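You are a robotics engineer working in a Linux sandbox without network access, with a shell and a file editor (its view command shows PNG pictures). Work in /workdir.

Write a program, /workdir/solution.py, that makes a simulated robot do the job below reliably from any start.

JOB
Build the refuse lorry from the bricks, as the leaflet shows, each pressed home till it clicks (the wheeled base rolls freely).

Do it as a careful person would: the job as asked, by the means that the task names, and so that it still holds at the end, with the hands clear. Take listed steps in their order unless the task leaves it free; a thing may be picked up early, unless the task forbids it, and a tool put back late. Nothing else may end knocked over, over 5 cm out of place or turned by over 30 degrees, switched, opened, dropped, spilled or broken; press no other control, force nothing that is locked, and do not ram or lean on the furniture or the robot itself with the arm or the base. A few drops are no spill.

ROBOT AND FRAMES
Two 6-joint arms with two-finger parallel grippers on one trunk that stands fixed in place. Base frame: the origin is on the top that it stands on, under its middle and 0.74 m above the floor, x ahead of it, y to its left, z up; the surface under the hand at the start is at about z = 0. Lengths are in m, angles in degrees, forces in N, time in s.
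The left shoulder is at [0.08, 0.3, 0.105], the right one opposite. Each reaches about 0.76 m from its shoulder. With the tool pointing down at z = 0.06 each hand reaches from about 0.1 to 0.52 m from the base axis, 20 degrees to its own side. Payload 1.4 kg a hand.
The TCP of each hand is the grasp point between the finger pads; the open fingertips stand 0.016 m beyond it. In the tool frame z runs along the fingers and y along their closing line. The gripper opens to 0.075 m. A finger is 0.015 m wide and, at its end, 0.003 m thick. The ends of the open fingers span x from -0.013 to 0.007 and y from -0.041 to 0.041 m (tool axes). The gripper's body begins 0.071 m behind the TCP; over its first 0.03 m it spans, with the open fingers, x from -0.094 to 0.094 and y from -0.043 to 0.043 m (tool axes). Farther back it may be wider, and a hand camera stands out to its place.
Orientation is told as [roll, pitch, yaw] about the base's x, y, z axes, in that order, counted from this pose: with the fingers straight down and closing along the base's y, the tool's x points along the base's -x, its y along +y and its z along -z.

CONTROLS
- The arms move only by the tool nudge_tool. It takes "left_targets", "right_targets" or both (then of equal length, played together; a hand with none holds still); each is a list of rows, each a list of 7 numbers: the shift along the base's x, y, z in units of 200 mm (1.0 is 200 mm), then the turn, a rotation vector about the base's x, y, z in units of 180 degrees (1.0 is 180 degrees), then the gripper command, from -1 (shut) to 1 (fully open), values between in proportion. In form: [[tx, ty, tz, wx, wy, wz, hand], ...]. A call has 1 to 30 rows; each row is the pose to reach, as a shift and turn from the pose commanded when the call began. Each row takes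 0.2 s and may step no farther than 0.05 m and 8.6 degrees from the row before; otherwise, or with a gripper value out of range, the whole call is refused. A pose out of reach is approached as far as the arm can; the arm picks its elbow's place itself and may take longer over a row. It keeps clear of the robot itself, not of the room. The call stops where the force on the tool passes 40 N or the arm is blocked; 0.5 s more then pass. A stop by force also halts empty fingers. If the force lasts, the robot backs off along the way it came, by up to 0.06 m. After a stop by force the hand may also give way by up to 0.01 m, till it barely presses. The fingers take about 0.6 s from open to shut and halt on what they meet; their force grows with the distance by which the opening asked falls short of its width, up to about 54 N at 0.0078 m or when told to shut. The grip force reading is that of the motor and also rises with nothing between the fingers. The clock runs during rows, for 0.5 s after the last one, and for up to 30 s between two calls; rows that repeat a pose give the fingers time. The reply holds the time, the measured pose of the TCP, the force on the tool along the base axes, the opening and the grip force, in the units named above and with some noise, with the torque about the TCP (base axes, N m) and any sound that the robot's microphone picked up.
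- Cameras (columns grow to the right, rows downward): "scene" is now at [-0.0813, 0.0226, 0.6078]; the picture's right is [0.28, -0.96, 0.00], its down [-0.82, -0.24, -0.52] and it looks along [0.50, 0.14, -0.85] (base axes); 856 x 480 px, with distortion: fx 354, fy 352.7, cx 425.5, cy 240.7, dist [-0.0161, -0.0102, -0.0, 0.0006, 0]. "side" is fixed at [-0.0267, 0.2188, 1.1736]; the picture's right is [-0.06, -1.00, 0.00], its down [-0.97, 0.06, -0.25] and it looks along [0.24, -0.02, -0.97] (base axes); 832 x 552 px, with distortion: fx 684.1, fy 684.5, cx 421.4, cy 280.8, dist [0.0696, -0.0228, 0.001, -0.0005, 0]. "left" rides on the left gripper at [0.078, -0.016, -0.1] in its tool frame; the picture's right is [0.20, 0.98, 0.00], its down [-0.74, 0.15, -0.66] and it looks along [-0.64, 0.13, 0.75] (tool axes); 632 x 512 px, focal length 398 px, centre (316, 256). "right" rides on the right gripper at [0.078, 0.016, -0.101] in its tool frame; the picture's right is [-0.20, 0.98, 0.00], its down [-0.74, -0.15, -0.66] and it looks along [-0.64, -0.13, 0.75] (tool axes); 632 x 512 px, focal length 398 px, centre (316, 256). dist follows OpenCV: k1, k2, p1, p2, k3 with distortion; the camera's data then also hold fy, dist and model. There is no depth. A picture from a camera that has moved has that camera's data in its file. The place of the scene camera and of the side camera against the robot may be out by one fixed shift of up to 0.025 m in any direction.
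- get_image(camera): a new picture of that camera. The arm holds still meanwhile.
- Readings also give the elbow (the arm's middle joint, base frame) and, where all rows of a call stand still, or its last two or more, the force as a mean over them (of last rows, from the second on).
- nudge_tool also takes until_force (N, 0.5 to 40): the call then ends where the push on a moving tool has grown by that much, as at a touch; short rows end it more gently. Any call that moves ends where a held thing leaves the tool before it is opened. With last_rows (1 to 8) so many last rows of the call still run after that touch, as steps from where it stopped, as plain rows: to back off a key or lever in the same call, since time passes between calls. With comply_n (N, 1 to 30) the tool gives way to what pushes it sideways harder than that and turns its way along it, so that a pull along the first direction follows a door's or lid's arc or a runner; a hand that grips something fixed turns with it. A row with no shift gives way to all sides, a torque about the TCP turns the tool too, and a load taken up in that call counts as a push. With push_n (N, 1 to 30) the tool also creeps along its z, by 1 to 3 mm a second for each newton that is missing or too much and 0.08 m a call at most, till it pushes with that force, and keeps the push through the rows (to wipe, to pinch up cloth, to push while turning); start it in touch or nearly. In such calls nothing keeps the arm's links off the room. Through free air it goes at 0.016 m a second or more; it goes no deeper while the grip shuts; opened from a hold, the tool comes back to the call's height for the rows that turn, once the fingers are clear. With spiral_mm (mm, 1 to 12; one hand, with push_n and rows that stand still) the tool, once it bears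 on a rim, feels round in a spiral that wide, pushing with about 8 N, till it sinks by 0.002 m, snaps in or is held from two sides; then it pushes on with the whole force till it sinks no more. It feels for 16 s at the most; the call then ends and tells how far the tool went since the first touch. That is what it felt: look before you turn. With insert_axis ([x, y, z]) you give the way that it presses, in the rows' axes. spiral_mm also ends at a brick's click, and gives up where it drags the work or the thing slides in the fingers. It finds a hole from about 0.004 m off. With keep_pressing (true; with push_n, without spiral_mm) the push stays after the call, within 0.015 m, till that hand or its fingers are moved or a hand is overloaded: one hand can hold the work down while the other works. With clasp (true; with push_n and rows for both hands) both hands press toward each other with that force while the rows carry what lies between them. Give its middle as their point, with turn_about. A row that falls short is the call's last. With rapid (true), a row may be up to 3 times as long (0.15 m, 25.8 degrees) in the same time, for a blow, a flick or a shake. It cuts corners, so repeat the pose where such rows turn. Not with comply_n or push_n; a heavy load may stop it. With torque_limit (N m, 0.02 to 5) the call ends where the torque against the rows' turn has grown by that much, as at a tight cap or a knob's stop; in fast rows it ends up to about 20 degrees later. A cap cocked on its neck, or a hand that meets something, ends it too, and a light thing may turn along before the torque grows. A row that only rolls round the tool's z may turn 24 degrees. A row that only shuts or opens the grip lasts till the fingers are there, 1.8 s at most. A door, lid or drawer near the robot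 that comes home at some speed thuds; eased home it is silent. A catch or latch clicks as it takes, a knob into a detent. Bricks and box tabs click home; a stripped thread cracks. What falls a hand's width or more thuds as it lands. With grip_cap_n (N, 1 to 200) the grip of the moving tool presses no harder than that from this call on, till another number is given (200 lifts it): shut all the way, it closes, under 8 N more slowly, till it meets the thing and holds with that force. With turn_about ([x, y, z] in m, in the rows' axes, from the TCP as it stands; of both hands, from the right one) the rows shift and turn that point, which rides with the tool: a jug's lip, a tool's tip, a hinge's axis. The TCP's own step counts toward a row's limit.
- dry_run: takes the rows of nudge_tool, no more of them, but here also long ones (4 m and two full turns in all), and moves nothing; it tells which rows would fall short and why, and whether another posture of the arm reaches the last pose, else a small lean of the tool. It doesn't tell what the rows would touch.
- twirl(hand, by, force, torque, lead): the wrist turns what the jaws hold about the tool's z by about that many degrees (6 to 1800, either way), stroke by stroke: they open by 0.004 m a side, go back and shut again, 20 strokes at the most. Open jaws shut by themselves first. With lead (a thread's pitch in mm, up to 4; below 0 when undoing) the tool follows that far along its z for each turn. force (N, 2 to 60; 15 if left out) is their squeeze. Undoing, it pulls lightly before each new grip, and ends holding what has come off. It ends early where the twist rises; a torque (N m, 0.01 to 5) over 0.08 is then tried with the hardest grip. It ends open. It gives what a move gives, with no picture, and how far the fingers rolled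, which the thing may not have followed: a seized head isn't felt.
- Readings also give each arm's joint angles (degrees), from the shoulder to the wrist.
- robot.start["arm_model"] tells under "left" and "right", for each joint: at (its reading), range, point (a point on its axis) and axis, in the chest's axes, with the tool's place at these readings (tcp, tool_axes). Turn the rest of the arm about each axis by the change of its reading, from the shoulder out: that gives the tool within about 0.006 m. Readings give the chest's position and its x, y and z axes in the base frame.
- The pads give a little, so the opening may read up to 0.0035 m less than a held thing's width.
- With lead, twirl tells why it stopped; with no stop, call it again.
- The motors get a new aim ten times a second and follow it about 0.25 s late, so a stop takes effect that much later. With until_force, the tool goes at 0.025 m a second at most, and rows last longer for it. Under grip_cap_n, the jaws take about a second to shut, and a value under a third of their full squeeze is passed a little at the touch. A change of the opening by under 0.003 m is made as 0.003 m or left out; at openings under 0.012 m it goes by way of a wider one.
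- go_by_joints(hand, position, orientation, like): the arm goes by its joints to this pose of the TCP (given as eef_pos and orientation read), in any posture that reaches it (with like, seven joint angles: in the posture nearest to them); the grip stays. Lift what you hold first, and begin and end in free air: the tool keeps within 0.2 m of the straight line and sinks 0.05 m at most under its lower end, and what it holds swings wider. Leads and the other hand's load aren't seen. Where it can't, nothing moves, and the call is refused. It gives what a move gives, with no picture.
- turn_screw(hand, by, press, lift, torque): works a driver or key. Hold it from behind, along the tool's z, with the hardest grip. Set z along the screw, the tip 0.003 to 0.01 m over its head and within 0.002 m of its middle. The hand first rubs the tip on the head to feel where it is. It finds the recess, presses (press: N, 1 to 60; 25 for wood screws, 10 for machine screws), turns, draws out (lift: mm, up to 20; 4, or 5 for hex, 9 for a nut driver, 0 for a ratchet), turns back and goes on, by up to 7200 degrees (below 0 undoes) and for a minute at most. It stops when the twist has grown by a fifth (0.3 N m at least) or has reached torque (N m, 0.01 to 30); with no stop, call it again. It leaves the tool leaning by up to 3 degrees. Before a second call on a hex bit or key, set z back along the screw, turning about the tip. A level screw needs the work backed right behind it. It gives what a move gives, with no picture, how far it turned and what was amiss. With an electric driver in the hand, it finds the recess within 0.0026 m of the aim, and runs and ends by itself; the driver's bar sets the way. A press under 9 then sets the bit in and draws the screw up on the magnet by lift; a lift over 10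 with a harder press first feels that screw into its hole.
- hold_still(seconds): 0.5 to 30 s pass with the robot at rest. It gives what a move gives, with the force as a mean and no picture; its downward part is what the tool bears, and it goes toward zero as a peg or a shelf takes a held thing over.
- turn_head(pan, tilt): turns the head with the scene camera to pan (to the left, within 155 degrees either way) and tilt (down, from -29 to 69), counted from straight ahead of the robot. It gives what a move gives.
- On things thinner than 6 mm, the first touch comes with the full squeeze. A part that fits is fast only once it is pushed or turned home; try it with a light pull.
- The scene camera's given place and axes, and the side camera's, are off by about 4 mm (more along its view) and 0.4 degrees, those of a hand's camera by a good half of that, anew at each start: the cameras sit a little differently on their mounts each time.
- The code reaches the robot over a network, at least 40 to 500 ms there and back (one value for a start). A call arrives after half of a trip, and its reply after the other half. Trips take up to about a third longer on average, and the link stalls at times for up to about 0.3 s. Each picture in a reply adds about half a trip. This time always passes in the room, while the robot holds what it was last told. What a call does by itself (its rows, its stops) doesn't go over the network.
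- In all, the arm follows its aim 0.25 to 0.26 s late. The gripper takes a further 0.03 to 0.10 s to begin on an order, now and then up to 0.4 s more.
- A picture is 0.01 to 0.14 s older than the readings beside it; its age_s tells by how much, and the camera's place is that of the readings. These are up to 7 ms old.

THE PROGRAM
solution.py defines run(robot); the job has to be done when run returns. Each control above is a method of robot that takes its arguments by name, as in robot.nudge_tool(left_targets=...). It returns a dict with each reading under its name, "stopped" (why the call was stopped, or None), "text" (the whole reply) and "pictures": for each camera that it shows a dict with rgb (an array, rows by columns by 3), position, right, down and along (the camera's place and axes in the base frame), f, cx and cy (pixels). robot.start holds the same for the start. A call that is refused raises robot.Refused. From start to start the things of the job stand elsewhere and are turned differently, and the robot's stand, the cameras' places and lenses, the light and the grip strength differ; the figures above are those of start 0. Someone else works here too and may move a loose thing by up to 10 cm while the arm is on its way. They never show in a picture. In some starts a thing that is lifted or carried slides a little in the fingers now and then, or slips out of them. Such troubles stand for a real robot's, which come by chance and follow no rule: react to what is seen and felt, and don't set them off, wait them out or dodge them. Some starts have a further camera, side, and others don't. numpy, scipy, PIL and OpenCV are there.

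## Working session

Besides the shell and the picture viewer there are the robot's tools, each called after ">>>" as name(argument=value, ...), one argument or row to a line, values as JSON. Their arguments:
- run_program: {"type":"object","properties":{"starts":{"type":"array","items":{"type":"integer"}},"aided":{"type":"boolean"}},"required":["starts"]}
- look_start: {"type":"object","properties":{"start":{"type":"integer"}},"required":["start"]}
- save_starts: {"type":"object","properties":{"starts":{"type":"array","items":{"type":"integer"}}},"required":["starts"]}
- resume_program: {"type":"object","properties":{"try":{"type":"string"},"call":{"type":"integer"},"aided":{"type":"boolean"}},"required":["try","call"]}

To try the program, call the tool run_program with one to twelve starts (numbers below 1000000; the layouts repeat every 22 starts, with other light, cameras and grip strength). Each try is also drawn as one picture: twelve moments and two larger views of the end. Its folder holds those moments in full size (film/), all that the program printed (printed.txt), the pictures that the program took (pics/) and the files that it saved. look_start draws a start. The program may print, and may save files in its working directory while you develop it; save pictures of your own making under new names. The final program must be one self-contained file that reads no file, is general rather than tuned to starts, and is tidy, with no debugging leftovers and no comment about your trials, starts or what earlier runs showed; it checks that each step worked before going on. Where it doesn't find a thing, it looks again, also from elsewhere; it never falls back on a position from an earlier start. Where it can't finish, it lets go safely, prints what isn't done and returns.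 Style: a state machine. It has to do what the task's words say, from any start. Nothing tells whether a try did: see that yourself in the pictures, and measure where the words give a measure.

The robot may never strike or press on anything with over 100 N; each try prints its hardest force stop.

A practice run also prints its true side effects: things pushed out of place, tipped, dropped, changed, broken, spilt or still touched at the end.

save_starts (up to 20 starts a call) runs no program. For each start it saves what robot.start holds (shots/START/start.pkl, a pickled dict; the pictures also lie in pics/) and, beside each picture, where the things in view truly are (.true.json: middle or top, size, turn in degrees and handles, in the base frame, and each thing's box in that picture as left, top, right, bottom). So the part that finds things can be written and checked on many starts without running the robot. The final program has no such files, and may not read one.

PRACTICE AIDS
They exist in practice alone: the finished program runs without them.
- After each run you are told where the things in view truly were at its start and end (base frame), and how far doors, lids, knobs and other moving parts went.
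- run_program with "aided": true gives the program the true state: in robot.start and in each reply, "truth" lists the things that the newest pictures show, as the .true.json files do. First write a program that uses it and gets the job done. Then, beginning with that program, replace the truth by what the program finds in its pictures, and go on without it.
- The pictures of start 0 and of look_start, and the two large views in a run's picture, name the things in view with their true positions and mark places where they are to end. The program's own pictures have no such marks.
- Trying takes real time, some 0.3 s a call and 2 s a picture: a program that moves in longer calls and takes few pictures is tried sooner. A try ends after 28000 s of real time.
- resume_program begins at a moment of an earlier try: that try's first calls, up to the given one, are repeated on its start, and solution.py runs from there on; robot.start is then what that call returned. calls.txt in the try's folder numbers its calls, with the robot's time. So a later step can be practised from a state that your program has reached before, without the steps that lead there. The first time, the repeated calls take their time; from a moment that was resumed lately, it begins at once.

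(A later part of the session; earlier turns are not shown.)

```bash
cd /workdir; cat dev/src/50_arm.py dev/src/60_search.py
```

```text
# ---------------------------------------------------------------- one arm

def joint_path(stops):
    """Joint readings from stop to stop, with a pause at each so that no corner is cut."""
    path = []
    for start, end in zip(stops, stops[1:]):
        count = int(np.abs((end - start) / [5, 5, 5, 7, 7, 7]).max() / DEG) + 1
        path += [start + (end - start) * (i + 1) / count for i in range(count)] + [end]
    return path


def tucked(swing, twist=0.0):
    return np.array([swing, -15 * DEG, 5 * DEG, -10 * DEG, 0, twist])


PARKED = np.array([0, -10, -45, -10, 0, 0]) * DEG


class Load:
    """A thing in the hand; seat is its pose in the tool frame."""

    SNUG = np.diag(np.square([0.25 * MM] * 3 + [0.35 * DEG] * 3))
    SLIDING = np.diag(np.square([4 * MM, 1.5 * MM, 4 * MM, 0.8 * DEG, 6 * DEG, 0.8 * DEG]))

    def __init__(self, thing, seat):
        self.thing, self.seat, self.score = thing, seat, None
        self.reference = None

    def balls(self):
        corners = self.thing.shape.corners()
        low, high = corners.min(0), corners.max(0)
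        grid = [np.linspace(a, b, int((b - a) / 0.02) + 2) for a, b in zip(low, high)]
        points = apply(self.seat, list(itertools.product(*grid)))
        return np.c_[points, np.zeros(len(points))]

    def sits_well(self):
        """Whether a part is held squarely enough, and near enough to its middle, to be built in."""
        kind, tool = self.thing.kind, inv(self.seat)
        tips = apply(tool, TIP * UP)
        aside = -tips[:2] @ tool[:2, 0]
        low, high = (5 * MM, 15 * MM) if kind.height > PLATE else (-2.5 * MM, 4 * MM)
        near, far = (-2 * MM, 4.5 * MM) if kind.width < 20 * MM else (-7 * MM, 7 * MM)
        return tool[2, 2] < -np.cos(5 * DEG) and low < tips[2] < high and near < aside < far

    def sight(self, view, mount, screens=()):
        """Fits the thing in a picture: where it sat before or, failing that, wherever it may have slid."""
        shape, fit = self.thing.shape, Fit(inv(mount) @ self.seat)
        if self.reference is not None:
            fit = view.fit(shape, self.reference, self.reference, self.SNUG, screens, (3, 3, 2, 2))
        if self.reference is None or fit.share > 0.3 and fit.score < self.score - 0.1:
            to_thing = adjoint(inv(self.seat))
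            starts = [inv(mount) @ pose(ry(turn * DEG), (0, 0, sink * MM)) @ self.seat
                      for turn in (0, -6, 6, -14, 14) for sink in (-3, 0, 4, 9)]
            starts = sorted((view.slide(shape, start, 30, screens) for start in starts), key=lambda s: -s[0])
            rival = max((view.fit(shape, start, inv(mount) @ self.seat, to_thing @ self.SLIDING @ to_thing.T, screens)
                         for _, start in starts[:4]), key=lambda found: found.score)
            if rival.score > fit.score + 0.05:
                fit, self.reference, self.score = rival, rival.seen, rival.score
        self.seat = mount @ fit.seen
        return fit


class Arm:
    """Moves one arm in terms of its joint readings, making up for the joints' friction."""

    FLOOR = 50 * MM

    def __init__(self, robot, side, world):
        self.robot, self.side, self.world = robot, side, world
        self.foot = np.r_[robot.start["arm_model"][side]["point"][0][:2], robot.start["chest position"][2]]
        self.other, self.load = None, None
        self.slack, self.grip = np.zeros(6), 1.0
        self.break_away = np.tile([1, 1, 1, 0.9, 1.15, 1.0], (2, 1)) * DEG
        self.take(robot.start)
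        self.aim = self.q.copy()
        mount = inv(forward(self.q, self.foot)) @ camera_pose(robot.start["pictures"][side])
        self.calibration = Calibration(world.estimate, self.foot, mount, self.q)

    def take(self, reply):
        roll, pitch, yaw = np.array(reply[self.side + "_orientation"]) * DEG
        self.q = inverse(pose(rz(yaw) @ ry(pitch) @ rx(roll) @ DOWN, reply[self.side + "_eef_pos"]), self.foot)
        self.gap = reply[self.side + "_finger_gap"]
        self.force = np.array(reply[self.side + "_contact_force"])
        return reply

    def tool(self):
        return self.calibration.tool(self.q, self.slack)

    def solve(self, T, margin=0.0):
        """The readings at which the TCP truly has the pose T, or None where it cannot."""
        q = self.calibration.readings_for(T)
        if q is None or (q < LOWEST + margin).any() or (q > HIGHEST - margin).any():
            return None
        return q

    def look(self, background=None):
        """A picture, with the load fitted in it; background is a thing that may hide a part of the load."""
        view = View(self.robot.get_image(camera=self.side)["pictures"][self.side])
        self.q = inverse(view.camera @ inv(self.calibration.stated_mount), self.foot)
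        view.calibration, view.q, view.slack = self.calibration, self.q, self.slack
        if not self.calibration.fingers_seen and self.gap > OPENING - 0.5 * MM:
            self.calibration.learn_seat(view)
        mount = self.calibration.mount()
        view.camera = self.tool() @ mount
        view.screens = [solid.moved(inv(mount)) for solid in finger_solids(self.gap)]
        view.last_row = int(0.8 * view.height)
        if self.load is not None:
            solids = [] if background is None else background.shape.solids
            view.load = self.load.sight(view, mount, [s.moved(inv(view.camera) @ background.place()) for s in solids])
            view.screens += [solid.moved(view.load.seen) for solid in self.load.thing.shape.solids]
            if self.load.thing.shape.studs:
                studs = np.array(self.load.thing.shape.studs) - UP * STUD / 2
                view.screens.append(box_round(studs, np.array([STUD_OUTER, STUD_OUTER, STUD / 2])).moved(view.load.seen))
        return view

    # Keeping clear of things.

    def bulk(self):
        """Two boxes round the arm as it stands parked, which it does whenever the other one moves."""
        points, axes, T = chain(PARKED, self.foot)
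        links = link_balls(points, axes)[:, :3]
        column = np.r_[links[:3], [self.foot * [1, 1, 0]]]
        reach = np.r_[links[2:], apply(T, hand_balls(self.gap, self.side)[:, :3])]
        return [box_round(group, 0.045) for group in (column, reach)]

    def obstacles(self, margin, without=()):
        room, wary = self.world.room, self.world.wary
        things = [solid for thing in self.world.things if thing not in without for solid in thing.bulk()]
        return Obstacles((room.fixtures, margin + room.doubt + wary), (room.plates + things, margin),
                         (room.mast + self.other.bulk(), 20 * MM + wary))

    def balls(self, gap=None, load=None):
        """The hand, with its load, as balls in the tool frame."""
        balls, load = hand_balls(self.gap if gap is None else gap, self.side), load or self.load
        return balls if load is None else np.r_[balls, load.balls()]

    def clearances(self, q, balls, obstacles, floor):
        """The room that the arm has at q from each obstacle, from a floor and from its own upper arm."""
        points, axes, T = self.calibration.chain(q)
        hand = np.c_[apply(T, balls[:, :3]), balls[:, 3]]
        return np.r_[obstacles.clearances(np.r_[hand, link_balls(points, axes)]), (hand[:, 2] - hand[:, 3]).min() - floor,
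                     self.elbow_room(points, hand) - 48 * MM - self.world.wary]

    def clearance(self, q, balls, obstacles, floor):
        return self.clearances(q, balls, obstacles, floor).min()

    def elbow_room(self, points, hand):
        ways = ((points[0] * [1, 1, 0], points[0]), (points[1], points[2]))
        return min((segment_distance(hand[:, :3], a, b) - hand[:, 3]).min() for a, b in ways)

    def permits(self, path):
        """Asks the robot, where the hand comes near its body, whether it would follow a path."""
        body, balls = Obstacles((self.world.room.mast + self.other.bulk(), 0)), hand_balls(OPENING, self.side)
        for q in path:
            points, _, T = chain(q, self.foot)
            hand = np.c_[apply(T, balls[:, :3]), balls[:, 3]]
            if min(self.elbow_room(points, hand) - 40 * MM, body.clearances(hand).min()) < 50 * MM:
                chosen = [path[i] for i in np.unique(np.linspace(0, len(path) - 1, 30).round().astype(int))]
                reply = self.robot.dry_run(**{self.side + "_targets": self.rows(chosen)})
                return "every row is in reach" in reply["text"]
        return True

    @staticmethod
    def detours(start, goal):
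        """Stops by way of which the arm may get from start to goal, the plainest first."""
        yield []
        for back in (10, 20):
            lift = np.array([0, -back * DEG, 0, 0, 0, 0])
            yield from ([start + lift], [goal + lift], [start + lift, goal + lift])
        for first, second in itertools.product((start[5], goal[5]), repeat=2):
            yield [tucked(start[0], first), tucked(goal[0], second)]

    def ways(self, goal):
        """Free paths to the readings goal. Close to its two ends a path may be as cramped as they are."""
        balls, obstacles, chance = self.balls(), self.obstacles(15 * MM), np.random.default_rng(self.world.looks)
        ends = [(end, self.clearances(end, balls, obstacles, self.FLOOR)) for end in (self.q, goal)]

        def clear(path):
            for q in path:
                needs = [room - 2 * MM + 0.04 * max(np.abs(q - end).max() - 0.1, 0) for end, room in ends]
                if (self.clearances(q, balls, obstacles, self.FLOOR) < np.minimum(np.minimum(*needs), 0)).any():
                    return False
            return True

        def way_out(end):
            stops = np.clip(end + chance.normal(0, 20 * DEG, (150, 6)), LOWEST, HIGHEST)
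            return next(([stop] for stop in stops if self.clearance(stop, balls, obstacles, self.FLOOR) > 10 * MM
                         and clear(joint_path([end, stop]))), [])

        for attempt in range(12):
            first, last = [self.q] + (way_out(self.q) if attempt else []), (way_out(goal) if attempt else []) + [goal]
            paths = (joint_path(first + stops + last) for stops in self.detours(first[-1], last[0]))
            yield from itertools.islice(filter(clear, paths), 2)

    def travel(self, goal, onward=()):
        """Goes to the readings goal through free air; onward is the way that is to follow from there."""
        for path in itertools.islice(self.ways(goal), 3 if onward else 8):
            if self.permits(path + list(onward)):
                return self.follow(path)
        raise Trouble(f"the {self.side} arm has no free way")

    def hover_for(self, T, rise, balls, obstacles):
        """A pose, higher by rise, from which the hand can come straight to the pose T; or None."""
        for back in (UP, UP - T[:3, 2], -T[:3, 2])[:1 if T[2, 2] < -0.999 else 3]:
            stops = [shift(*back / back[2] * rise * share) @ T for share in (0, 0.2, 0.45, 1)]
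            readings = (self.solve(stop, 2 * DEG) for stop in stops)
            if all(q is not None and self.clearance(q, balls, obstacles, -1 * MM) > 0 for q in readings):
                return stops[-1]
        return None

    def park(self):
        if np.abs(self.q - PARKED).max() > 3 * DEG:
            self.travel(PARKED)

    def vantage(self, point, twist, pitch, roll=0, distance=0.075):
        """Free readings from which the camera has a point before the fingertips; or None."""
        R = rz(bearing(point - self.foot)) @ ry(pitch * DEG) @ rx(roll * DEG) @ rz(twist * DEG) @ DOWN
        q = self.solve(pose(R, point - R @ [0, 0, distance]))
        free = q is not None and self.clearance(q, self.balls(), self.obstacles(15 * MM), self.FLOOR) > 0
        return q if free else None

    def rise(self, height):
        """Lifts the hand straight up or, where that is out of reach, by the shoulder alone."""
        try:
            path = self.line(self.tool(), shift(z=height) @ self.tool(), 0.01)
        except Trouble:
            lever = np.linalg.norm((self.tool()[:3, 3] - self.foot)[:2])
            path = joint_path([self.q, self.q - [0, height / max(lever, 0.25), 0, 0, 0, 0]])
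        self.follow(path)

    def set_down(self):
        """Lowers a load on to whatever is under it, lets go and rises."""
        if self.load is not None:
            balls = self.load.balls()[:, :3]
            sinking = (shift(z=-depth) @ self.tool() for depth in np.arange(0, 0.4, 3 * MM))
            below = self.obstacles(0.0)
            end = next(T for T in sinking if min(below.distance(apply(T, balls)).min(), apply(T, balls)[:, 2].min()) < 0)
            self.glide(end, 0.006)
            self.load = None
            self.set_gap(self.gap + 16 * MM)
            self.rise(60 * MM)

    # Moving.

    def rows(self, aims):
        origin, poses = forward(self.aim, self.foot), [forward(aim, self.foot) for aim in aims]
        return [np.r_[(T[:3, 3] - origin[:3, 3]) / 0.2, rotvec(T[:3, :3] @ origin[:3, :3].T) / np.pi, self.grip].tolist()
                for T in poses]

    def send(self, aims, may_stop=False):
        """Plays joint aims, one a row, splitting rows and calls where they would be too long."""
        steps, last = [], self.aim
        for aim in aims:
            step = log6(inv(forward(last, self.foot)) @ forward(aim, self.foot))
            count = int(max(np.linalg.norm(step[:3]) / 0.042, np.linalg.norm(step[3:]) / (7.5 * DEG))) + 1
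            steps += [last + (aim - last) * (i + 1) / count for i in range(count)]
            last = aim
        while steps:
            turns = np.array([np.linalg.norm(row[3:6]) for row in self.rows(steps[:30])])
            count = len(turns) if turns.max() < 0.9 else int(np.argmax(turns >= 0.9))
            reply = self.take(self.robot.nudge_tool(**{self.side + "_targets": self.rows(steps[:count])}))
            self.aim, steps = steps[count - 1], steps[count:]
            if reply["stopped"] or "out of reach" in reply["text"]:
                self.aim = self.q.copy()
                if may_stop:
                    return self.settle()
                raise Trouble(f"the {self.side} arm fell short: {reply['stopped']}")

    def follow(self, path, press=0.0):
        """Runs through joint readings, pressing down with a force; each aim leads by the lag of the moving joints."""
        aims, last, lead = [], self.q, np.zeros(6)
        for q in path:
            moving = np.abs(q - last) > 0.12 * DEG
            lead = np.where(moving, np.sign(q - last), lead)
            last = np.where(moving, q, last)
            aim = self.leaning(q, press) + lead * FRICTION_LAG
            aim[0] += lead[0] * 0.18 * DEG
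            aims.append(np.clip(aim, LOWEST - 1.5 * DEG, HIGHEST + 0.5 * DEG))
        self.slack = np.where(lead != 0, lead, self.slack)
        self.send(aims)

    def glide(self, end, pace=0.01):
        self.follow(self.line(self.tool(), end, pace))

    def settle(self):
        """Aims at where the arm is, which stops its creeping and rids the aim of its gathered error."""
        T = forward(self.q, self.foot)
        angles = Rotation.from_matrix(T[:3, :3] @ DOWN).as_euler("xyz", degrees=True)
        try:
            aim = self.q
            self.take(self.robot.go_by_joints(hand=self.side, position=T[:3, 3].tolist(), orientation=angles.tolist()))
            self.aim = aim
        except self.robot.Refused:
            self.send([self.q])

    def lift_a_little(self, height):
        lever = np.linalg.norm((self.tool()[:3, 3] - self.foot)[:2])
        self.follow([self.q - [0, height / lever, 0, 0, 0, 0]] * 3)
        self.settle()

    def flick(self, change):
        """Turns the wrist's three joints by small angles; the smallest need a pulse that breaks their friction."""
        start, change = self.q, np.r_[0, 0, 0, change]
        way = np.sign(change)
        self.slack = np.where(way != 0, way, self.slack)
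        if np.abs(change).max() > 0.7 * DEG:
            return self.send([start] + [start + change + way * FRICTION_LAG * 1.1] * 4 + [start + change])
        which = (way > 0).astype(int), np.arange(6)
        for _ in range(4):
            rest = self.q
            self.send([rest, rest + way * self.break_away[which] + change / 0.45, rest + change / 2])
            moved = way * (self.q - start)
            stuck = (way != 0) & (moved < 0.35 * np.abs(change))
            short = np.where(stuck, 0.16 * DEG, 0.6 * np.clip(np.abs(change) - moved, -0.15 * DEG, 0.15 * DEG))
            self.break_away[which] = np.clip(self.break_away[which] + short * np.abs(way), 0.6 * DEG, 2 * DEG)
            note("    flick", change[3:] / DEG, (self.q - rest)[3:] / DEG, self.break_away[which][3:] / DEG)
            way, change = way * stuck, change * stuck
            if not stuck.any():
                break

    def readings(self, T):
        q = self.solve(T)
        if q is None:
            raise Trouble("a pose is out of reach")
        return q

    def line(self, start, end, pace):
        """Joint readings along the straight way between two true poses."""
        step = log6(inv(start) @ end)
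        count = int(max(np.linalg.norm(step[:3]) / pace, np.linalg.norm(step[3:]) / (6 * DEG))) + 1
        return [self.readings(between(start, end, (i + 1) / count)) for i in range(count)]

    def leaning(self, q, force, point=None):
        """The aim at which the arm, held at the readings q, presses down with a force at a point or its fingertips."""
        point = apply(self.calibration.tool(q), TIP * UP) if point is None else point
        return q - self.calibration.jacobian(q, point)[2] * force / STIFFNESS

    def ask_gap(self, gap):
        self.grip = float(np.clip(2 * gap / OPENING - 1, -1, 1))

    def set_gap(self, gap):
        self.ask_gap(gap)
        self.send([self.q] * 5)

    def correction(self, have, want):
        """The turns of the shoulder and the wrist that bring a pose that rides on the hand to another."""
        miss = np.r_[want[:3, 3] - have[:3, 3], rotvec(want[:3, :3] @ have[:3, :3].T)[2]]
        return np.linalg.solve(self.calibration.jacobian(self.q, have[:3, 3])[np.ix_([0, 1, 2, 5], [1, 3, 4, 5])], miss)


# ---------------------------------------------------------------- searching the table

class Scout:
    """Picks, for one arm, the poses from which its camera sees most of what still needs a look."""

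    STANCES = [(0.22, 0.13, 15), (0.27, 0.15, -5), (0.36, 0.16, -12), (0.46, 0.15, -20), (0.55, 0.14, -30)]

    def __init__(self, arm):
        self.arm, self.world = arm, arm.world
        poses = [pose(rz(swing * DEG) @ ry(pitch * DEG) @ rx(roll * DEG) @ rz(twist * DEG) @ DOWN,
                      arm.foot * [1, 1, 0] + rz(swing * DEG) @ [out, 0, high])
                 for swing in range(-120, 121, 15) for out, high, pitch in self.STANCES
                 for twist, roll in ((-90, -10), (-45, 10), (0, 0), (45, -10), (90, 10))]
        self.readings = np.array([q for q in map(arm.solve, poses) if q is not None])
        self.tries = np.zeros(len(self.readings))

    def covers(self, q, cells):
        local = apply(inv(self.arm.calibration.tool(q) @ self.arm.calibration.mount()), cells)
        across, down = np.abs(local[:, 0]) / local[:, 2], local[:, 1] / local[:, 2]
        framed = (across < 0.62) & (down > -0.48) & ((down < -0.15) | (across < 0.13) & (down < 0.2))
        return framed & (local[:, 2] > 0) & (np.linalg.norm(local, axis=1) < World.RANGE - 0.04)

    def best(self):
        """The gain and the number of the most telling pose that is free."""
        arm, wanted = self.arm, self.world.unseen > 0.01
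        cells, weights = self.world.cells[wanted], self.world.unseen[wanted]
        own = np.linalg.norm(cells - arm.foot, axis=1) < np.linalg.norm(cells - arm.other.foot, axis=1) + 0.1
        weights = weights * np.where(own, 1.0, 0.1)
        gains = np.array([weights[self.covers(q, cells)].sum() for q in self.readings]) * 0.2 ** self.tries
        gains /= 1 + np.abs((self.readings - arm.q) * [1, 1, 1, 0.3, 0.3, 0.3]).sum(1) / 3
        balls, obstacles = arm.balls(), arm.obstacles(15 * MM)
        for number in np.argsort(-gains):
            if arm.clearance(self.readings[number], balls, obstacles, Arm.FLOOR) > 5 * MM:
                return gains[number], number
        return 0.0, 0

    def visit(self, number):
        self.tries[number] += 1
        self.arm.other.park()
        self.arm.travel(self.readings[number])
        self.world.survey(self.arm.look())
```

```bash
cd /workdir; cat dev/src/70_plans.py
```

```text
# ---------------------------------------------------------------- planning where to grip and where to put down

class Grasp:
    """A pose of the tool over a thing's spot on the table; rest is how the thing is to lie when it is set down.

    With no width it is the pose in which the shut fingers press on the thing's top.
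    """

    def __init__(self, tool, width, tips, rest, true=False):
        self.tool, self.width, self.tips, self.rest, self.true = tool, width, tips, rest, true
        self.opening = min(width + 16 * MM, OPENING) if width else 0.0


def grasps(thing):
    """The ways to grip a thing, the plainest first. The true ones serve for building."""
    kind, found = thing.kind, []
    size = np.abs(thing.rest[:3, :3]) @ [kind.length, kind.width, kind.height]
    if kind.form == "round":
        size = np.minimum(size, kind.length)
    for quarter, tilt, offset in itertools.product(range(4), range(-48, 49, 8), (0, -1, 1)):
        free, width = size[:2] if quarter % 2 == 0 else size[1::-1]
        by_ends = width > kind.length - 1 * MM
        tips = 9 * MM if size[2] > 10 * MM and (by_ends or kind is not SLOPE) else 1.5 * MM
        along = offset * (free / 2 - 8 * MM)
        if kind is BASE:
            tips, along = max(19 * MM, thing.top() - 70 * MM), offset * 10 * MM
        elif kind.width < 20 * MM and by_ends and thing.upright():
            along = 1.0 * MM
        across_studs = abs(thing.rest[1 - quarter % 2, 2]) > 0.1
        if width < OPENING - 8 * MM and not across_studs and (offset == 0 or free > 20 * MM and kind is not BEACON):
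            tip = (along, 0, tips + 7 * MM * abs(np.sin(tilt * DEG)))
            tool = flat(0, 0, quarter * np.pi / 2) @ pose(ry(tilt * DEG) @ DOWN, tip) @ shift(z=-TIP)
            true = by_ends and tilt == offset == 0 and thing.upright()
            found.append((abs(tilt) / 16 + 2 * abs(offset) + 0.4 * (not by_ends), Grasp(tool, width, tips, thing.rest, true)))
    return [grasp for _, grasp in sorted(found, key=lambda pair: pair[0])]


def next_grasps(thing):
    """The grasps that bring a part on: those for building or, if it has tumbled, those that turn it toward upright."""
    if thing.upright():
        return [grasp for grasp in grasps(thing) if grasp.true]
    found, lean = [], thing.lean()
    target = 90 * DEG if lean > 100 * DEG else 0.0
    for short, grasp, way in itertools.product((0, 10 * DEG), grasps(thing), (-1, 1)):
        turn = exp6(np.r_[0, 0, 0, grasp.tool[:3, 1] * way * (lean - target - short)])
        rest = thing.kind.resting((turn @ thing.rest)[:3, :3])
        balls = hand_balls(grasp.opening, "left")
        heights = apply(rest @ inv(thing.rest) @ grasp.tool, balls[:, :3])[:, 2] - balls[:, 3]
        if abs(rest[2, 2] - np.cos(target + short)) < 0.01 and abs(rest[2, 0]) < 0.8 and heights.min() > 0:
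            found.append(Grasp(grasp.tool, grasp.width, grasp.tips, rest))
    return found


def touches(thing, arm):
    """The ways to press the shut fingers on a thing's top, the plainest first."""
    found, spot = [], thing.spot()
    corners = np.array([(x, y, 16) for x in (-7, 7) for y in (-3, 3)]) * MM
    for pitch, roll, twist in itertools.product((30, 15, 0, -15, -30, -44, -57), range(-40, 41, 20), range(-110, 111, 55)):
        R = rz(bearing(spot[:3, 3] - arm.foot)) @ ry(pitch * DEG) @ rx(roll * DEG) @ rz(twist * DEG) @ DOWN
        tips = corners @ R.T
        lowest = np.average(tips, axis=0, weights=np.exp(-tips[:, 2] / (2 * MM)))
        tool = inv(spot) @ pose(R, spot[:3, 3] + thing.top() * UP - [*lowest[:2], tips[:, 2].min()])
        found.append((abs(pitch) + abs(roll) + abs(twist) / 10, Grasp(tool, 0.0, thing.top(), thing.rest)))
    return [grasp for _, grasp in sorted(found, key=lambda pair: pair[0])]


def rise_over(thing, grasp):
    return max(60 * MM, thing.top() + 20 * MM - grasp.tips)


class Errand:
    """An arm is to take a thing by a grasp and bring it to a spot on the table or, with none, into the lorry."""

    def __init__(self, arm, thing, grasp, spot=None):
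        self.arm, self.thing, self.grasp, self.spot = arm, thing, grasp, spot
        self.aim = None


class Planner:
    """Works out errands from the map."""

    ELBOW_ROOM = 35 * MM

    def __init__(self, world, builder):
        self.world, self.builder = world, builder
        self.site = None
        self.failures = []

    def failed_before(self, arm, T):
        return any(side == arm.side and np.abs(T - known)[:3, :3].max() < 0.1
                   and np.abs(T - known)[:3, 3].max() < 12 * MM for side, known in self.failures)

    def usable(self, arm, thing, candidates, spot=None, margin=3 * MM):
        """Those of the candidate grasps that an arm can come down to, with the thing at its own spot or another."""
        spot = thing.spot() if spot is None else spot
        if np.linalg.norm(spot[:3, 3] - arm.foot) > 0.8:
            return
        obstacles = arm.obstacles(margin, [thing])
        for grasp in candidates:
            T = spot @ grasp.tool
            if not self.failed_before(arm, T) and arm.hover_for(
                    T, rise_over(thing, grasp), arm.balls(grasp.opening), obstacles) is not None:
                yield grasp

    def can_put(self, arm, load, grasp, spot, obstacles):
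        T = spot @ grasp.rest @ inv(load.seat)
        return not self.failed_before(arm, T) and arm.hover_for(
            T, rise_over(load.thing, grasp), arm.balls(grasp.opening, load), obstacles) is not None

    def free_spots(self, arm, thing, for_builder):
        """Spots on the table with room round them, those that suit the arms best first."""
        cells = self.world.cells[self.world.room.is_open(self.world.cells, 50 * MM)]
        others = [solid for other in self.world.things if other is not thing for solid in other.bulk()]
        lorry = box((-0.064, -0.047, 0), (0.064, 0.047, 0.1)).moved(self.site)
        room = Obstacles((others, 0), ([lorry], self.ELBOW_ROOM)).distance(cells + 3 * MM * UP)
        room -= np.hypot(thing.kind.length, thing.kind.width) / 2
        reaches = [np.linalg.norm((cells - user.foot)[:, :2], axis=1) for user in (arm, self.builder)]
        cost = np.abs(reaches[0] - 0.32) + np.abs(reaches[1] - 0.32) * (2 if for_builder else 0.3)
        cost += 3 * np.maximum(0.03 - room, 0) + 0.2 * np.linalg.norm(cells - thing.middle(), axis=1)
        cost += np.maximum(0.18 - np.linalg.norm(cells - self.site[:3, 3], axis=1), 0)
        allowed = (room > 4 * MM) & (reaches[0] > 0.2) & (reaches[0] < 0.6)
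        if for_builder:
            allowed &= (reaches[1] > 0.2) & (reaches[1] < 0.44)
        chosen = []
        for cell in cells[allowed][np.argsort(cost[allowed])]:
            if len(chosen) < 25 and all(np.linalg.norm(cell - other) > 25 * MM for other in chosen):
                chosen.append(cell)
        return chosen

    def spot_for(self, arm, load, grasp, for_builder):
        """Where an arm can put a load down; if it is for the builder, so that he can take it on from there."""
        obstacles, wanted = arm.obstacles(8 * MM, [load.thing]), next_grasps(load.thing)[:12] if for_builder else []
        heading = bearing((grasp.rest @ inv(load.seat))[:3, 1])
        for cell in self.free_spots(arm, load.thing, for_builder):
            for twist in (0, -30, 30, -60, 60, -90, 90):
                spot = flat(*cell[:2], bearing(cell - arm.foot) + (90 + twist) * DEG - heading)
                if self.can_put(arm, load, grasp, spot, obstacles) and (
                        not for_builder or any(self.usable(self.builder, load.thing, wanted, spot, 8 * MM))):
                    return spot
        return None

    def arms_for(self, thing):
        return sorted((self.builder, self.builder.other), key=lambda arm: np.linalg.norm(thing.middle() - arm.foot))

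    def carry(self, thing, arms, candidates, for_builder):
        """An errand that brings a thing to a free spot."""
        for arm in arms:
            for grasp in itertools.islice(self.usable(arm, thing, candidates), 4):
                spot = self.spot_for(arm, Load(thing, inv(grasp.tool) @ thing.rest), grasp, for_builder)
                if spot is not None:
                    return Errand(arm, thing, grasp, spot)
        return None

    def first_errand(self, things, *choices):
        """The first errand that one of these ways finds for one of these things: at ease, or else in cramped room."""
        for ways in choices:
            for wary, way, thing in itertools.product((World.WARY, 0.0), ways, things):
                self.world.wary = wary
                errand = way(thing)
                if errand is not None:
                    return errand
        return None

    def fetch(self, kind):
        """The next errand on the way to having a part of this kind in the builder's hand."""
        things = sorted((thing for thing in self.world.things if thing.kind is kind),
                        key=lambda thing: np.linalg.norm(thing.middle() - self.site[:3, 3]))
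        errand = self.first_errand(things, (self.pick, self.ferry), (self.put_aside,), (self.drag,), (self.make_room,))
        if errand is None:
            self.failures.clear()
            raise Trouble(f"no hand can get at the {kind.name}")
        return errand

    def pick(self, thing):
        if not thing.upright():
            return self.carry(thing, [self.builder], next_grasps(thing), False)
        return next((Errand(self.builder, thing, grasp) for grasp in self.usable(self.builder, thing, next_grasps(thing))), None)

    def ferry(self, thing):
        return self.carry(thing, self.arms_for(thing), grasps(thing), True)

    def put_aside(self, thing):
        return self.carry(thing, self.arms_for(thing), grasps(thing), False)

    def drag(self, thing):
        """An errand that draws a thing, which is too far or too hemmed in to be gripped, toward the open table."""
        room, here = self.world.room, thing.spot()
        fixed = Obstacles((room.fixtures + room.plates + room.mast, 0))
        loose = Obstacles(([solid for other in self.world.things if other is not thing for solid in other.bulk()], 0))

        def ease(point):
            reach = min(np.linalg.norm((point - foot)[:2]) for foot in room.feet)
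            return min(fixed.distance(point[None] + 5 * MM * UP)[0], 0.15) - 2 * max(reach - 0.5, 0)

        def is_free(way):
            body = apply(thing.place(), thing.shape.points[::8]) * [1, 1, 0] + 3 * MM * UP
            rooms = [np.minimum(fixed.distance(body + way * share), loose.distance(body + way * share)).min()
                     for share in np.linspace(0, 1, 6)]
            return min(rooms[1:]) > min(rooms[0] - 1 * MM, 8 * MM) and room.on_table(body + way).all()

        # A tall, slim part would topple if it were drawn broadside.
        slim = thing.upright() and thing.kind.width < thing.kind.height
        turns = (-12, 0, 12, 168, 180, 192) if slim else range(0, 360, 20)
        ways = [here[:3, :3] @ rz(turn * DEG) @ [length, 0, 0] for turn in turns for length in (0.04, 0.08)]
        ways = [way for way in sorted(ways, key=lambda way: -ease(here[:3, 3] + way))
                if ease(here[:3, 3] + way) > ease(here[:3, 3]) + 8 * MM and is_free(way)]
        for arm in self.arms_for(thing):
            candidates = list(itertools.islice(self.usable(arm, thing, touches(thing, arm)), 20))
            for way in ways:
                halfway = self.usable(arm, thing, candidates, shift(*way / 2) @ here)
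                for grasp in self.usable(arm, thing, halfway, shift(*way) @ here):
                    return Errand(arm, thing, grasp, shift(*way) @ here)
        return None

    def make_room(self, thing):
        """An errand that takes away one of a thing's neighbours."""
        others = [(np.linalg.norm(other.middle() - thing.middle()), other) for other in self.world.things
                  if other is not thing and other.kind is not BASE]
        errands = (self.put_aside(other) for distance, other in sorted(others, key=lambda pair: pair[0]) if distance < 0.12)
        return next((errand for errand in errands if errand is not None), None)

    # The building site.

    def facing(self, spot):
        """How far a lorry at this spot is from standing broadside to the builder."""
        return wrap(flat_terms(spot)[2] - bearing(spot[:3, 3] - self.builder.foot) + np.pi / 2)

    def serves(self, spot, slots, margin):
        """Whether the builder can bring the parts to these slots of a lorry at this spot."""
        arm, room = self.builder, self.world.room
        obstacles = Obstacles((room.fixtures, room.doubt + margin), (room.mast, 20 * MM + margin))
        balls = arm.balls(OPENING)
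        for slot in slots:
            seat = inv(pose(rz(np.pi / 2) @ DOWN, (0, 0, 8 * MM + TIP)))
            for turn in (0, np.pi) if slot.kind is SLOPE else (0,):
                T = spot @ slot.pose_for(seat) @ flat(0, 0, turn) @ inv(seat)
                for height in (T[2, 3], max(T[2, 3] + 15 * MM, 0.145 if slot.step > 7 else 0.1)):
                    q = arm.solve(shift(z=height - T[2, 3]) @ T, 1.5 * DEG + margin * 4)
                    if q is None or arm.clearance(q, balls, obstacles, 0) < 15 * MM + margin:
                        return False
        return True

    def in_the_way(self, spot):
        ground = box((-0.064, -0.047, -1), (0.064, 0.047, 1)).moved(spot)
        return [thing for thing in self.world.things if thing.kind is not BASE
                and ground.distance(thing.bulk()[0].corners).min() < self.ELBOW_ROOM]

    def choose_site(self, lorry, slots):
        """The spot where the lorry is best built: broadside to the builder, with few things to clear away."""
        foot, here = self.builder.foot, lorry.spot()
        spots = [flat(*(foot + rz(swing * DEG) @ [reach, 0, 0])[:2], (swing - 90 + askew) * DEG)
                 for swing in range(-90, 91, 6) for reach in (0.28, 0.3, 0.32, 0.34) for askew in (0, -12, 12)]
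        corners = BASE.shape.corners()
        spots = [spot for spot in spots if self.world.room.is_open(apply(spot, corners), 30 * MM).all()]

        def cost(spot):
            return (len(self.in_the_way(spot)) + abs(self.facing(spot)) + 10 * abs(np.linalg.norm((spot[:3, 3] - foot)[:2]) - 0.31)
                    + 2 * np.linalg.norm(spot[:3, 3] - here[:3, 3]) + 8 * max(0.2 - abs(spot[1, 3]), 0))

        ranked = sorted([(cost(spot) + 1, spot) for spot in spots]
                        + [(cost(here), here)] * bool(abs(self.facing(here)) < 20 * DEG), key=lambda pair: pair[0])
        for _, spot in ranked:
            if self.serves(spot, slots, 10 * MM) and (spot is here or self.shift_lorry(lorry, spot) is not None):
                return spot
        raise Trouble("there is no place to build the lorry")

    def shift_lorry(self, lorry, spot):
        obstacles = self.builder.obstacles(5 * MM, [lorry] + self.in_the_way(spot))
        turns = (0, np.pi) if lorry.shape is BASE.shape else (0,)
        for grasp, turn in itertools.product(itertools.islice(self.usable(self.builder, lorry, grasps(lorry)), 6), turns):
            if self.can_put(self.builder, Load(lorry, inv(grasp.tool)), grasp, spot @ flat(0, 0, turn), obstacles):
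                return Errand(self.builder, lorry, grasp, spot @ flat(0, 0, turn))
        return None
```

```bash
cd /workdir; cat dev/src/80_job.py; cat dev/debug.py
```

```text
# ---------------------------------------------------------------- the job, as a state machine

class Job:
    """Each state is a method that does one step, checks it and returns the next state."""

    HOVER = STUD + 5 * MM
    PROUD = 3.2 * MM
    PATIENCE = 25

    def __init__(self, robot):
        self.robot, self.world = robot, World()
        self.arms = [Arm(robot, side, self.world) for side in ("left", "right")]
        self.arms[0].other, self.arms[1].other = self.arms[::-1]
        self.scouts, self.planner, self.lorry, self.errand = None, None, None, None
        self.to_do = list(LEAFLET)
        self.site_ready = False
        self.setbacks = self.errands = self.presses = 0
        self.trim, self.stoop, self.let_go_at = np.zeros(3), 0.0, None

    def run(self):
        state = self.view_room
        while state is not None:
            try:
                state = state()
            except (Trouble, self.robot.Refused) as trouble:
                print(f"{state.__name__}: {trouble}")
                self.setbacks += 1
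                state = self.recover if self.setbacks < self.PATIENCE else self.give_up
        for slot in self.to_do:
            print(f"Not done: step {slot.step}, {slot.kind.name}.")

    # Getting to know the table.

    def view_room(self):
        for arm in self.arms:
            arm.follow(joint_path([arm.q, tucked(arm.q[0]), PARKED]))
        views = []
        for pan in (-35, 5, 45):
            self.robot.turn_head(pan=pan, tilt=52)
            views.append(View(self.robot.get_image(camera="scene")["pictures"]["scene"]))
        world = self.world
        world.room = Room(views, [arm.foot for arm in self.arms])
        bare = np.any([view.sample(~grown(~view.colours["table"], 2), world.cells) for view in views], axis=0)
        world.unseen = np.where(bare, 0.15, 1.0) * world.room.is_open(world.cells, 8 * MM)
        self.scouts = [Scout(arm) for arm in self.arms]
        return self.search

    def search(self):
        for _ in range(60):
            if not self.world.missing():
                return self.study_base if self.planner is None else self.decide
            (gain, number), (other_gain, other_number) = (scout.best() for scout in self.scouts)
            if other_gain > 4 * gain:
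                self.scouts.reverse()
                gain, number = other_gain, other_number
            if gain < 0.3:
                self.world.doubt(np.zeros(3), 2.0)
                continue
            try:
                self.scouts[0].visit(number)
            except Trouble as trouble:
                note(f"search: {trouble}")
                self.scouts[0].arm.settle()
        raise Trouble("not found: " + ", ".join(kind.name for kind in self.world.missing()))

    def study_base(self):
        """The arm nearer to the base builds; it looks at the base from all sides to learn its own errors."""
        self.lorry = next(thing for thing in self.world.things if thing.kind is BASE)
        self.world.base_found = True
        arm = min(self.arms, key=lambda arm: np.linalg.norm(self.lorry.middle() - arm.foot))
        self.planner = Planner(self.world, arm)
        self.world.room.register(self.world.things)
        arm.other.park()
        for angles in ((0, -10, 0), (-50, -25, 15), (-95, -8, -15), (40, -30, -15), (95, -8, 15)):
            q = arm.vantage(self.lorry.middle() + DECK * UP, *angles)
            if q is not None:
                arm.travel(q)
                self.world.survey(arm.look())
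        return self.decide

    # Deciding what comes next.

    def decide(self):
        planner, self.errand, self.world.wary = self.planner, None, World.WARY
        if not self.to_do:
            return self.finish
        if self.world.missing():
            return self.search
        self.errands += 1
        if self.errands > 2 * self.PATIENCE:
            return self.give_up
        if self.lorry.shape is BASE.shape and abs(planner.facing(self.lorry.spot())) > np.pi / 2:
            self.lorry.put(self.lorry.place() @ flat(0, 0, np.pi), Thing.LOOSE / 10)
        if self.site_ready and not (abs(planner.facing(self.lorry.spot())) < 35 * DEG
                                    and planner.serves(self.lorry.spot(), self.to_do[:1], -5 * MM)):
            self.site_ready, planner.site = False, None
        if not self.site_ready:
            return self.prepare_site
        planner.site = self.lorry.spot()
        self.errand = planner.fetch(self.to_do[0].kind)
        return self.reach

    def prepare_site(self):
        planner = self.planner
        if planner.site is None:
            planner.site = planner.choose_site(self.lorry, self.to_do)
        for thing in planner.in_the_way(planner.site):
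            self.errand = planner.first_errand([thing], (planner.put_aside,))
            if self.errand is not None:
                return self.reach
        miss = flat_terms(inv(planner.site) @ self.lorry.spot())
        if np.hypot(*miss[:2]) < 15 * MM and abs(miss[2]) < 10 * DEG:
            self.site_ready = True
            return self.decide
        self.errand = planner.shift_lorry(self.lorry, planner.site)
        if self.errand is None:
            planner.site = None
            raise Trouble("the lorry can't be brought to its site")
        return self.reach

    # Taking a thing and putting it down.

    def hover_pose(self):
        arm, thing, grasp = self.errand.arm, self.errand.thing, self.errand.grasp
        hover = arm.hover_for(thing.spot() @ grasp.tool, rise_over(thing, grasp), arm.balls(grasp.opening),
                              arm.obstacles(1 * MM, [thing]))
        if hover is None:
            raise Trouble(f"the way to the {thing.kind.name} is no longer free")
        return hover

    def confirm(self, arm, thing):
        """Looks again to make sure that the thing is still there, and tells how far off it was."""
        before = thing.middle()
        self.world.survey(arm.look())
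        if thing not in self.world.things or thing.last_seen != self.world.looks:
            self.world.forget(thing)
            raise Trouble(f"the {thing.kind.name} is not where it was")
        return np.linalg.norm(thing.middle() - before)

    def reach(self):
        arm, thing, grasp = self.errand.arm, self.errand.thing, self.errand.grasp
        arm.other.park()
        arm.ask_gap(grasp.opening)
        hover = self.hover_pose()
        self.errand.aim = thing.spot() @ grasp.tool
        arm.travel(arm.readings(hover), arm.line(hover, shift(z=-4 * MM) @ self.errand.aim, 0.015))
        if self.confirm(arm, thing) > 15 * MM:
            return self.decide
        return self.descend if grasp.width else self.drag

    def drag(self):
        """Presses the shut fingers lightly on the thing, a little behind its middle, and draws it along the table."""
        arm, thing, grasp, spot = self.errand.arm, self.errand.thing, self.errand.grasp, self.errand.spot
        way = spot[:3, 3] - thing.middle()
        self.planner.failures.append((arm.side, self.errand.aim))
        start = shift(*unit(way) * -3 * MM) @ thing.spot() @ grasp.tool
        end = shift(*way) @ start
        path = arm.line(arm.tool(), start, 0.008)
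        arm.follow(path)
        note("touch", show(inv(start) @ arm.tool()), arm.force)
        arm.follow(path[-1:] * 4 + arm.line(start, end, 0.005), press=3.0)
        note("dragged", show(inv(end) @ arm.tool()), arm.force)
        thing.put(shift(*way) @ thing.place(), Thing.LOOSE / 3)
        arm.rise(50 * MM)
        note("off by", self.confirm(arm, thing))
        return self.decide

    def descend(self):
        """Stops just over the thing for a last look and a trim, then puts the fingers down beside it."""
        arm, thing, grasp = self.errand.arm, self.errand.thing, self.errand.grasp
        hover, goal = self.hover_pose(), thing.spot() @ grasp.tool
        back = (hover - goal)[:3, 3] / rise_over(thing, grasp)
        poised = shift(*back * (thing.top() + 6 * MM - grasp.tips))
        arm.glide(poised @ goal, 0.008)
        if self.confirm(arm, thing) > 8 * MM:
            arm.glide(hover)
            return self.decide
        goal = thing.spot() @ grasp.tool
        note("poised", show(inv(poised @ goal) @ arm.tool()))
        for _ in range(3):
            aside = log6(inv(poised @ goal) @ arm.tool())[1]
            if abs(aside) < 1.2 * MM:
                break
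            arm.flick(arm.correction(arm.tool(), arm.tool() @ shift(y=-aside))[1:])
        bent = (arm.q - arm.readings(poised @ goal)) * [1, 0, 0, 0, 1, 1]
        note("trimmed", show(inv(poised @ goal) @ arm.tool()))
        low = shift(z=-3 * MM if grasp.tips < 3 * MM else 0) @ goal
        arm.follow([q + bent for q in arm.line(poised @ goal, low, 0.005)])
        note("down", show(inv(goal) @ arm.tool()), arm.force)
        if (arm.tool() - goal)[2, 3] > (2.2 * MM if grasp.tips < 3 * MM else 5 * MM):
            raise Trouble(f"the fingers did not get down beside the {thing.kind.name}")
        return self.grip

    def grip(self):
        arm, thing, grasp = self.errand.arm, self.errand.thing, self.errand.grasp
        hover = self.hover_pose()
        arm.set_gap(0)
        if abs(arm.gap + 1.5 * MM - grasp.width) > 2.5 * MM:
            raise Trouble(f"the fingers closed to {arm.gap / MM:.0f} mm on the {thing.kind.name}")
        self.errand.aim = None
        arm.load = Load(thing, inv(arm.tool()) @ thing.place())
        arm.load.seat[1, 3] = 0
        self.world.things.remove(thing)
        arm.glide(hover, 0.012)
        fit = arm.look().load
        note("held", arm.gap, round(fit.score, 2), show(grasp.tool @ arm.load.seat @ inv(thing.rest)))
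        if fit.score < 0.45:
            raise Trouble(f"the {thing.kind.name} does not show in the hand")
        return self.bring if self.errand.spot is None else self.put_down

    def put_down(self):
        arm, thing, grasp, spot = self.errand.arm, self.errand.thing, self.errand.grasp, self.errand.spot

        def way():
            goal = spot @ grasp.rest @ inv(arm.load.seat)
            hover = arm.hover_for(goal, rise_over(thing, grasp), arm.balls(grasp.opening), arm.obstacles(3 * MM))
            if hover is None:
                raise Trouble(f"there is no room for the {thing.kind.name}")
            return goal, hover

        goal, hover = way()
        self.errand.aim = goal
        arm.travel(arm.readings(hover), arm.line(hover, shift(z=-4 * MM) @ goal, 0.015))
        self.world.survey(arm.look())
        goal, hover = way()
        near = between(goal, hover, 0.25)
        arm.follow(arm.line(arm.tool(), near, 0.012) + arm.line(near, shift(z=-2.5 * MM) @ goal, 0.004))
        note("put", show(inv(goal) @ arm.tool()), arm.force)
        place, arm.load = arm.tool() @ arm.load.seat, None
        if grasp.rest is thing.rest:
            thing.put(place, Thing.LOOSE / 10)
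            self.world.things.append(thing)
        else:
            self.world.doubt(place[:3, 3], 0.06)
        arm.set_gap(grasp.opening)
        arm.glide(hover)
        self.world.survey(arm.look())
        return self.decide

    # Building a part in.

    def slot_goal(self):
        return self.to_do[0].pose_for(self.errand.arm.load.seat)

    def clear_height(self):
        return self.lorry.top() + 14 * MM - self.to_do[0].pose[2, 3]

    def tool_at(self, height):
        return self.lorry.place() @ shift(z=height) @ self.slot_goal() @ inv(self.errand.arm.load.seat)

    def sight_both(self, roam=2 * MM, strain=0.0):
        """The pose of the part in the hand, in the lorry's frame, from one picture of both."""
        arm, world = self.errand.arm, self.world
        view = arm.look(self.lorry)
        fit = world.find(view, self.lorry, roam, strain)
        if roam > 5 * MM:
            fit = world.off_by_a_stud(view, self.lorry.shape, fit)
        self.scores = round(fit.score, 2), round(view.load.score, 2), round(view.load.share, 2)
        if fit.score < (0.55 if roam > 5 * MM else 0.45):
            raise Trouble(f"the lorry is not where it was {self.scores}")
        if not strain:
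            world.estimate.loosen(self.lorry.index, Thing.LOOSE / 50)
            world.absorb(view, self.lorry, fit)
        return inv(fit.seen) @ view.load.seen

    def bring(self):
        arm = self.errand.arm
        if not arm.load.sits_well():
            raise Trouble(f"the {self.to_do[0].kind.name} sits badly in the fingers")
        arm.travel(arm.readings(self.tool_at(self.clear_height())))
        self.sight_both(12 * MM)
        return self.lower if arm.load.sits_well() else self.bring

    def lower(self):
        """Comes down to just over the studs, with the wrist bent a little to keep clear of a neighbour."""
        arm, slot = self.errand.arm, self.to_do[0]
        part = arm.tool() @ arm.load.seat
        aside = shift(*self.lorry.place()[:3, :3] @ slot.open_side() * 3.5 * MM)
        bend = np.r_[0, 0, 0, arm.correction(part, aside @ part)[1:]]
        start = min((inv(self.lorry.place()) @ part)[2, 3] - slot.pose[2, 3], self.clear_height())
        path = arm.line(self.tool_at(start), self.tool_at(self.HOVER), 0.007)
        arm.follow([q + bend for q in path[:1] * 2 + path])
        arm.settle()
        self.trim = slot.open_side() * 0.25 * MM
        return self.align

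    def align(self):
        """Steers the part by sight till the shoulder alone will bring it down on its studs."""
        arm, goal = self.errand.arm, shift(*self.trim + STUD * UP) @ self.slot_goal()
        levers = np.array([0.25, 0.18, 0.044])
        for attempt in range(10):
            relative = self.sight_both()
            change = arm.correction(self.lorry.place() @ relative, self.lorry.place() @ goal)
            miss = np.abs(change[1:] * levers)
            note("  align", change[1:] * levers / MM, "h", round((relative - goal)[2, 3] / MM, 1), show(inv(goal) @ relative)[3:5], self.scores)
            if (relative - goal)[2, 3] < 1.2 * MM:
                arm.lift_a_little(3 * MM)
            elif miss.max() > (0.25 + 0.025 * attempt) * MM:
                arm.flick(change[1:] * (miss > 0.2 * MM))
            else:
                self.stoop = change[0]
                return self.press
        return self.start_over

    def press(self):
        arm, goal = self.errand.arm, self.slot_goal()
        self.presses += 1
        q = arm.q + [0, self.stoop + 1.1 * DEG, 0, 0, 0, 0]
        point = (self.lorry.place() @ goal)[:3, 3]
        forces = (0, 0, 4, 8, 8, 8, 8, 8, 14, 20, 26, 31, 35, 35, 35, 35)
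        arm.send([arm.q, (arm.q + q) / 2] + [arm.leaning(q, force, point) for force in forces], may_stop=True)
        force = arm.force
        arm.send([q, arm.q])
        relative = self.sight_both(strain=1 * MM)
        note("  hard", show(shift(*-goal[:3, 3]) @ relative @ inv(pose(goal[:3, :3]))), force, arm.force, self.scores)
        miss = (relative - goal)[:3, 3]
        if miss[2] < self.PROUD / 2:
            return self.release
        seated = arm.q
        arm.lift_a_little(5 * MM)
        if (self.sight_both(strain=3 * MM) - goal)[2, 3] < miss[2] + 1.5 * MM:
            note("  came along")
            arm.follow([seated] * 3)
            return self.release
        if self.presses % 3 == 0:
            return self.start_over
        self.trim = self.trim - np.clip(miss * [0.7, 0.7, 0], -0.5 * MM, 0.5 * MM)
        return self.align

    def start_over(self):
        """Takes the part back up, where it is in full view, for a fresh approach or a fresh grip."""
        arm = self.errand.arm
        arm.glide(self.tool_at(self.clear_height()))
        arm.load.reference = None
        self.setbacks += 1
        if self.setbacks % 2 == 0:
            raise Trouble(f"the {self.to_do[0].kind.name} will not go home")
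        self.sight_both(12 * MM)
        return self.bring

    def release(self):
        arm = self.errand.arm
        self.let_go_at = inv(self.lorry.place()) @ arm.tool()
        arm.load = None
        arm.set_gap(self.errand.grasp.opening)
        arm.rise(max(self.lorry.top() + TIP + 16 * MM - arm.tool()[2, 3], 35 * MM))
        return self.inspect

    def inspect(self):
        """Looks from the side at the part just built in: is it home, or does it stand proud?"""
        arm, slot, world, lorry = self.errand.arm, self.to_do[0], self.world, self.lorry
        shape, lorry.shape = lorry.shape, lorry.shape.joined(slot.kind.shape, slot.pose)
        point = apply(lorry.place(), slot.pose[:3, 3] * [0.6, 0, 1] + slot.kind.height * UP)
        stances = (arm.vantage(point, twist, pitch) for twist in (0, 30, -30) for pitch in (-20, -28, -12))
        q = next((q for q in stances if q is not None), None)
        if q is not None:
            arm.travel(q)
        view = arm.look()
        fit = world.find(view, lorry, 8 * MM)
        whole, lorry.shape = lorry.shape, shape
        snug = np.diag(np.square([0.3 * MM] * 3 + [0.3 * DEG] * 3))
        fit = view.fit(shape, fit.seen, fit.seen, snug * 9, [s.moved(fit.seen @ slot.pose) for s in slot.kind.shape.solids])
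        screens = [solid.moved(fit.seen @ shift(y=0.0)) for solid in shape.solids]
        places = [fit.seen @ shift(z=height) @ slot.pose for height in (0, self.PROUD, STUD)]
        fits = [view.fit(slot.kind.shape, place, place, snug, screens, (2, 2)) for place in places]
        note("  inspect", round(fit.score, 2), [round(f.score, 2) for f in fits], fits[0].count, q is not None)
        if max(fits[1].score, fits[2].score) > fits[0].score:
            print("stands proud")
        lorry.shape = whole
        world.stock[slot.kind] -= 1
        self.to_do.pop(0)
        self.setbacks = self.errands = self.presses = 0
        print(f"Step {slot.step}: the {slot.kind.name} is home.")
        world.estimate.loosen(lorry.index, Thing.LOOSE / 10)
        world.survey(view)
        return self.decide

    # Setbacks and the end.

    def recover(self):
        """Gets the hand clear; a thing that it still holds is put down, one that fell is looked for."""
        if self.errand is None:
            return self.search
        arm, thing, grasp = self.errand.arm, self.errand.thing, self.errand.grasp
        if self.errand.aim is not None:
            self.planner.failures.append((arm.side, self.errand.aim))
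        arm.settle()
        if arm.load is not None and abs(arm.gap - grasp.width) > 6 * MM:
            print(f"The {thing.kind.name} has fallen.")
            thing.put(arm.tool() @ arm.load.seat, Thing.LOOSE)
            self.world.forget(thing)
            self.world.fallen[thing.kind] += 1
            arm.load = None
        if arm.load is None:
            arm.set_gap(grasp.opening)
        if arm.clearance(arm.q, arm.balls(), arm.obstacles(15 * MM), Arm.FLOOR) < -5 * MM:
            arm.rise(50 * MM)
        self.world.survey(arm.look())
        if arm.load is None:
            return self.decide
        self.errand.spot = self.planner.spot_for(arm, arm.load, grasp, False)
        if self.errand.spot is None:
            raise Trouble(f"there is nowhere to put the {thing.kind.name}")
        return self.put_down

    def finish(self):
        for arm in self.arms:
            arm.park()
        return None

    def give_up(self):
        """Sets down what a hand still holds and gets both hands clear, as far as each step can be made."""
        for arm in self.arms:
            for step in (arm.settle, arm.set_down, arm.park):
                try:
                    step()
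                except (Trouble, self.robot.Refused) as trouble:
                    print(f"give_up: {trouble}")
        return None


def run(robot):
    Job(robot).run()
import pickle,time
np.set_printoptions(precision=2,suppress=True,linewidth=200,legacy='1.25')
def show(T): return np.r_[T[:3,3]/MM,rotvec(T[:3,:3])/DEG].round(1)
_log=open('notes.txt','w');_calls=[0,60]
_print=print;_said=Counter()
def note(*a): _print(f'[{_calls[0]}]',*a,file=_log,flush=True)
def print(*a):
    note('##',*a)
    a=[str(x)[:70] for x in a]
    if str(a[0]).startswith('Step'): _calls[1]=_calls[0]
    elif not str(a[0]).startswith('Not done'):
        _said[a[0][:30]]+=1
        if _said[a[0][:30]]<3: _print(f'[{_calls[0]}]',*a)
def _wrap(name):
    f=getattr(Job,name)
    def g(self):
        e=self.errand
        note('>',name,round(time.process_time()),*((e.arm.side,e.thing.kind.name,flat_terms(e.thing.spot())*[1,1,1/DEG],'tilt',round(np.arccos(-e.grasp.tool[2,2])/DEG),'w',e.grasp.width,'to',None if e.spot is None else flat_terms(e.spot)*[1,1,1/DEG]) if name=='reach' else ()))
        r=f(self)
        if name=='study_base': pickle.dump(dict(heads=[(v.rgb,v.camera,v.focal,v.centre) for v in self.world.room.views],things=[(t.kind.name,t.place()) for t in self.world.things]),open('map.pkl','wb'))
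        return r
    g.__name__=name;setattr(Job,name,g)
for _n in 'view_room search study_base decide prepare_site reach drag descend grip put_down bring lower align press start_over release inspect recover finish'.split():
    if hasattr(Job,_n): _wrap(_n)
class _Cap(Exception): pass
class _Counted:
    def __init__(s,r): s._r=r
    def __getattr__(s,n):
        f=getattr(s._r,n)
        if n in('start','Refused'): return f
        def g(**k):
            _calls[0]+=1
            if _calls[0]-_calls[1]>220: raise _Cap
            r=f(**k)
            if r.get('stopped') or (n!='dry_run' and 'out of reach' in r['text']): note('!!',n,[l for l in r['text'].split('\n') if not l.startswith(('left_','right_','chest','head','truth'))])
            return r
        return g
def run(robot):
    pickle.dump({k:(v if k!='pictures' else {c:{a:b for a,b in p.items() if a!='rgb'} for c,p in v.items()}) for k,v in robot.start.items()},open('start.pkl','wb'))
    j=Job(_Counted(robot))
    try: j.run()
    except _Cap: _print('CAP')
    _print('placed',20-len(j.to_do),'cpu',round(time.process_time()))
```

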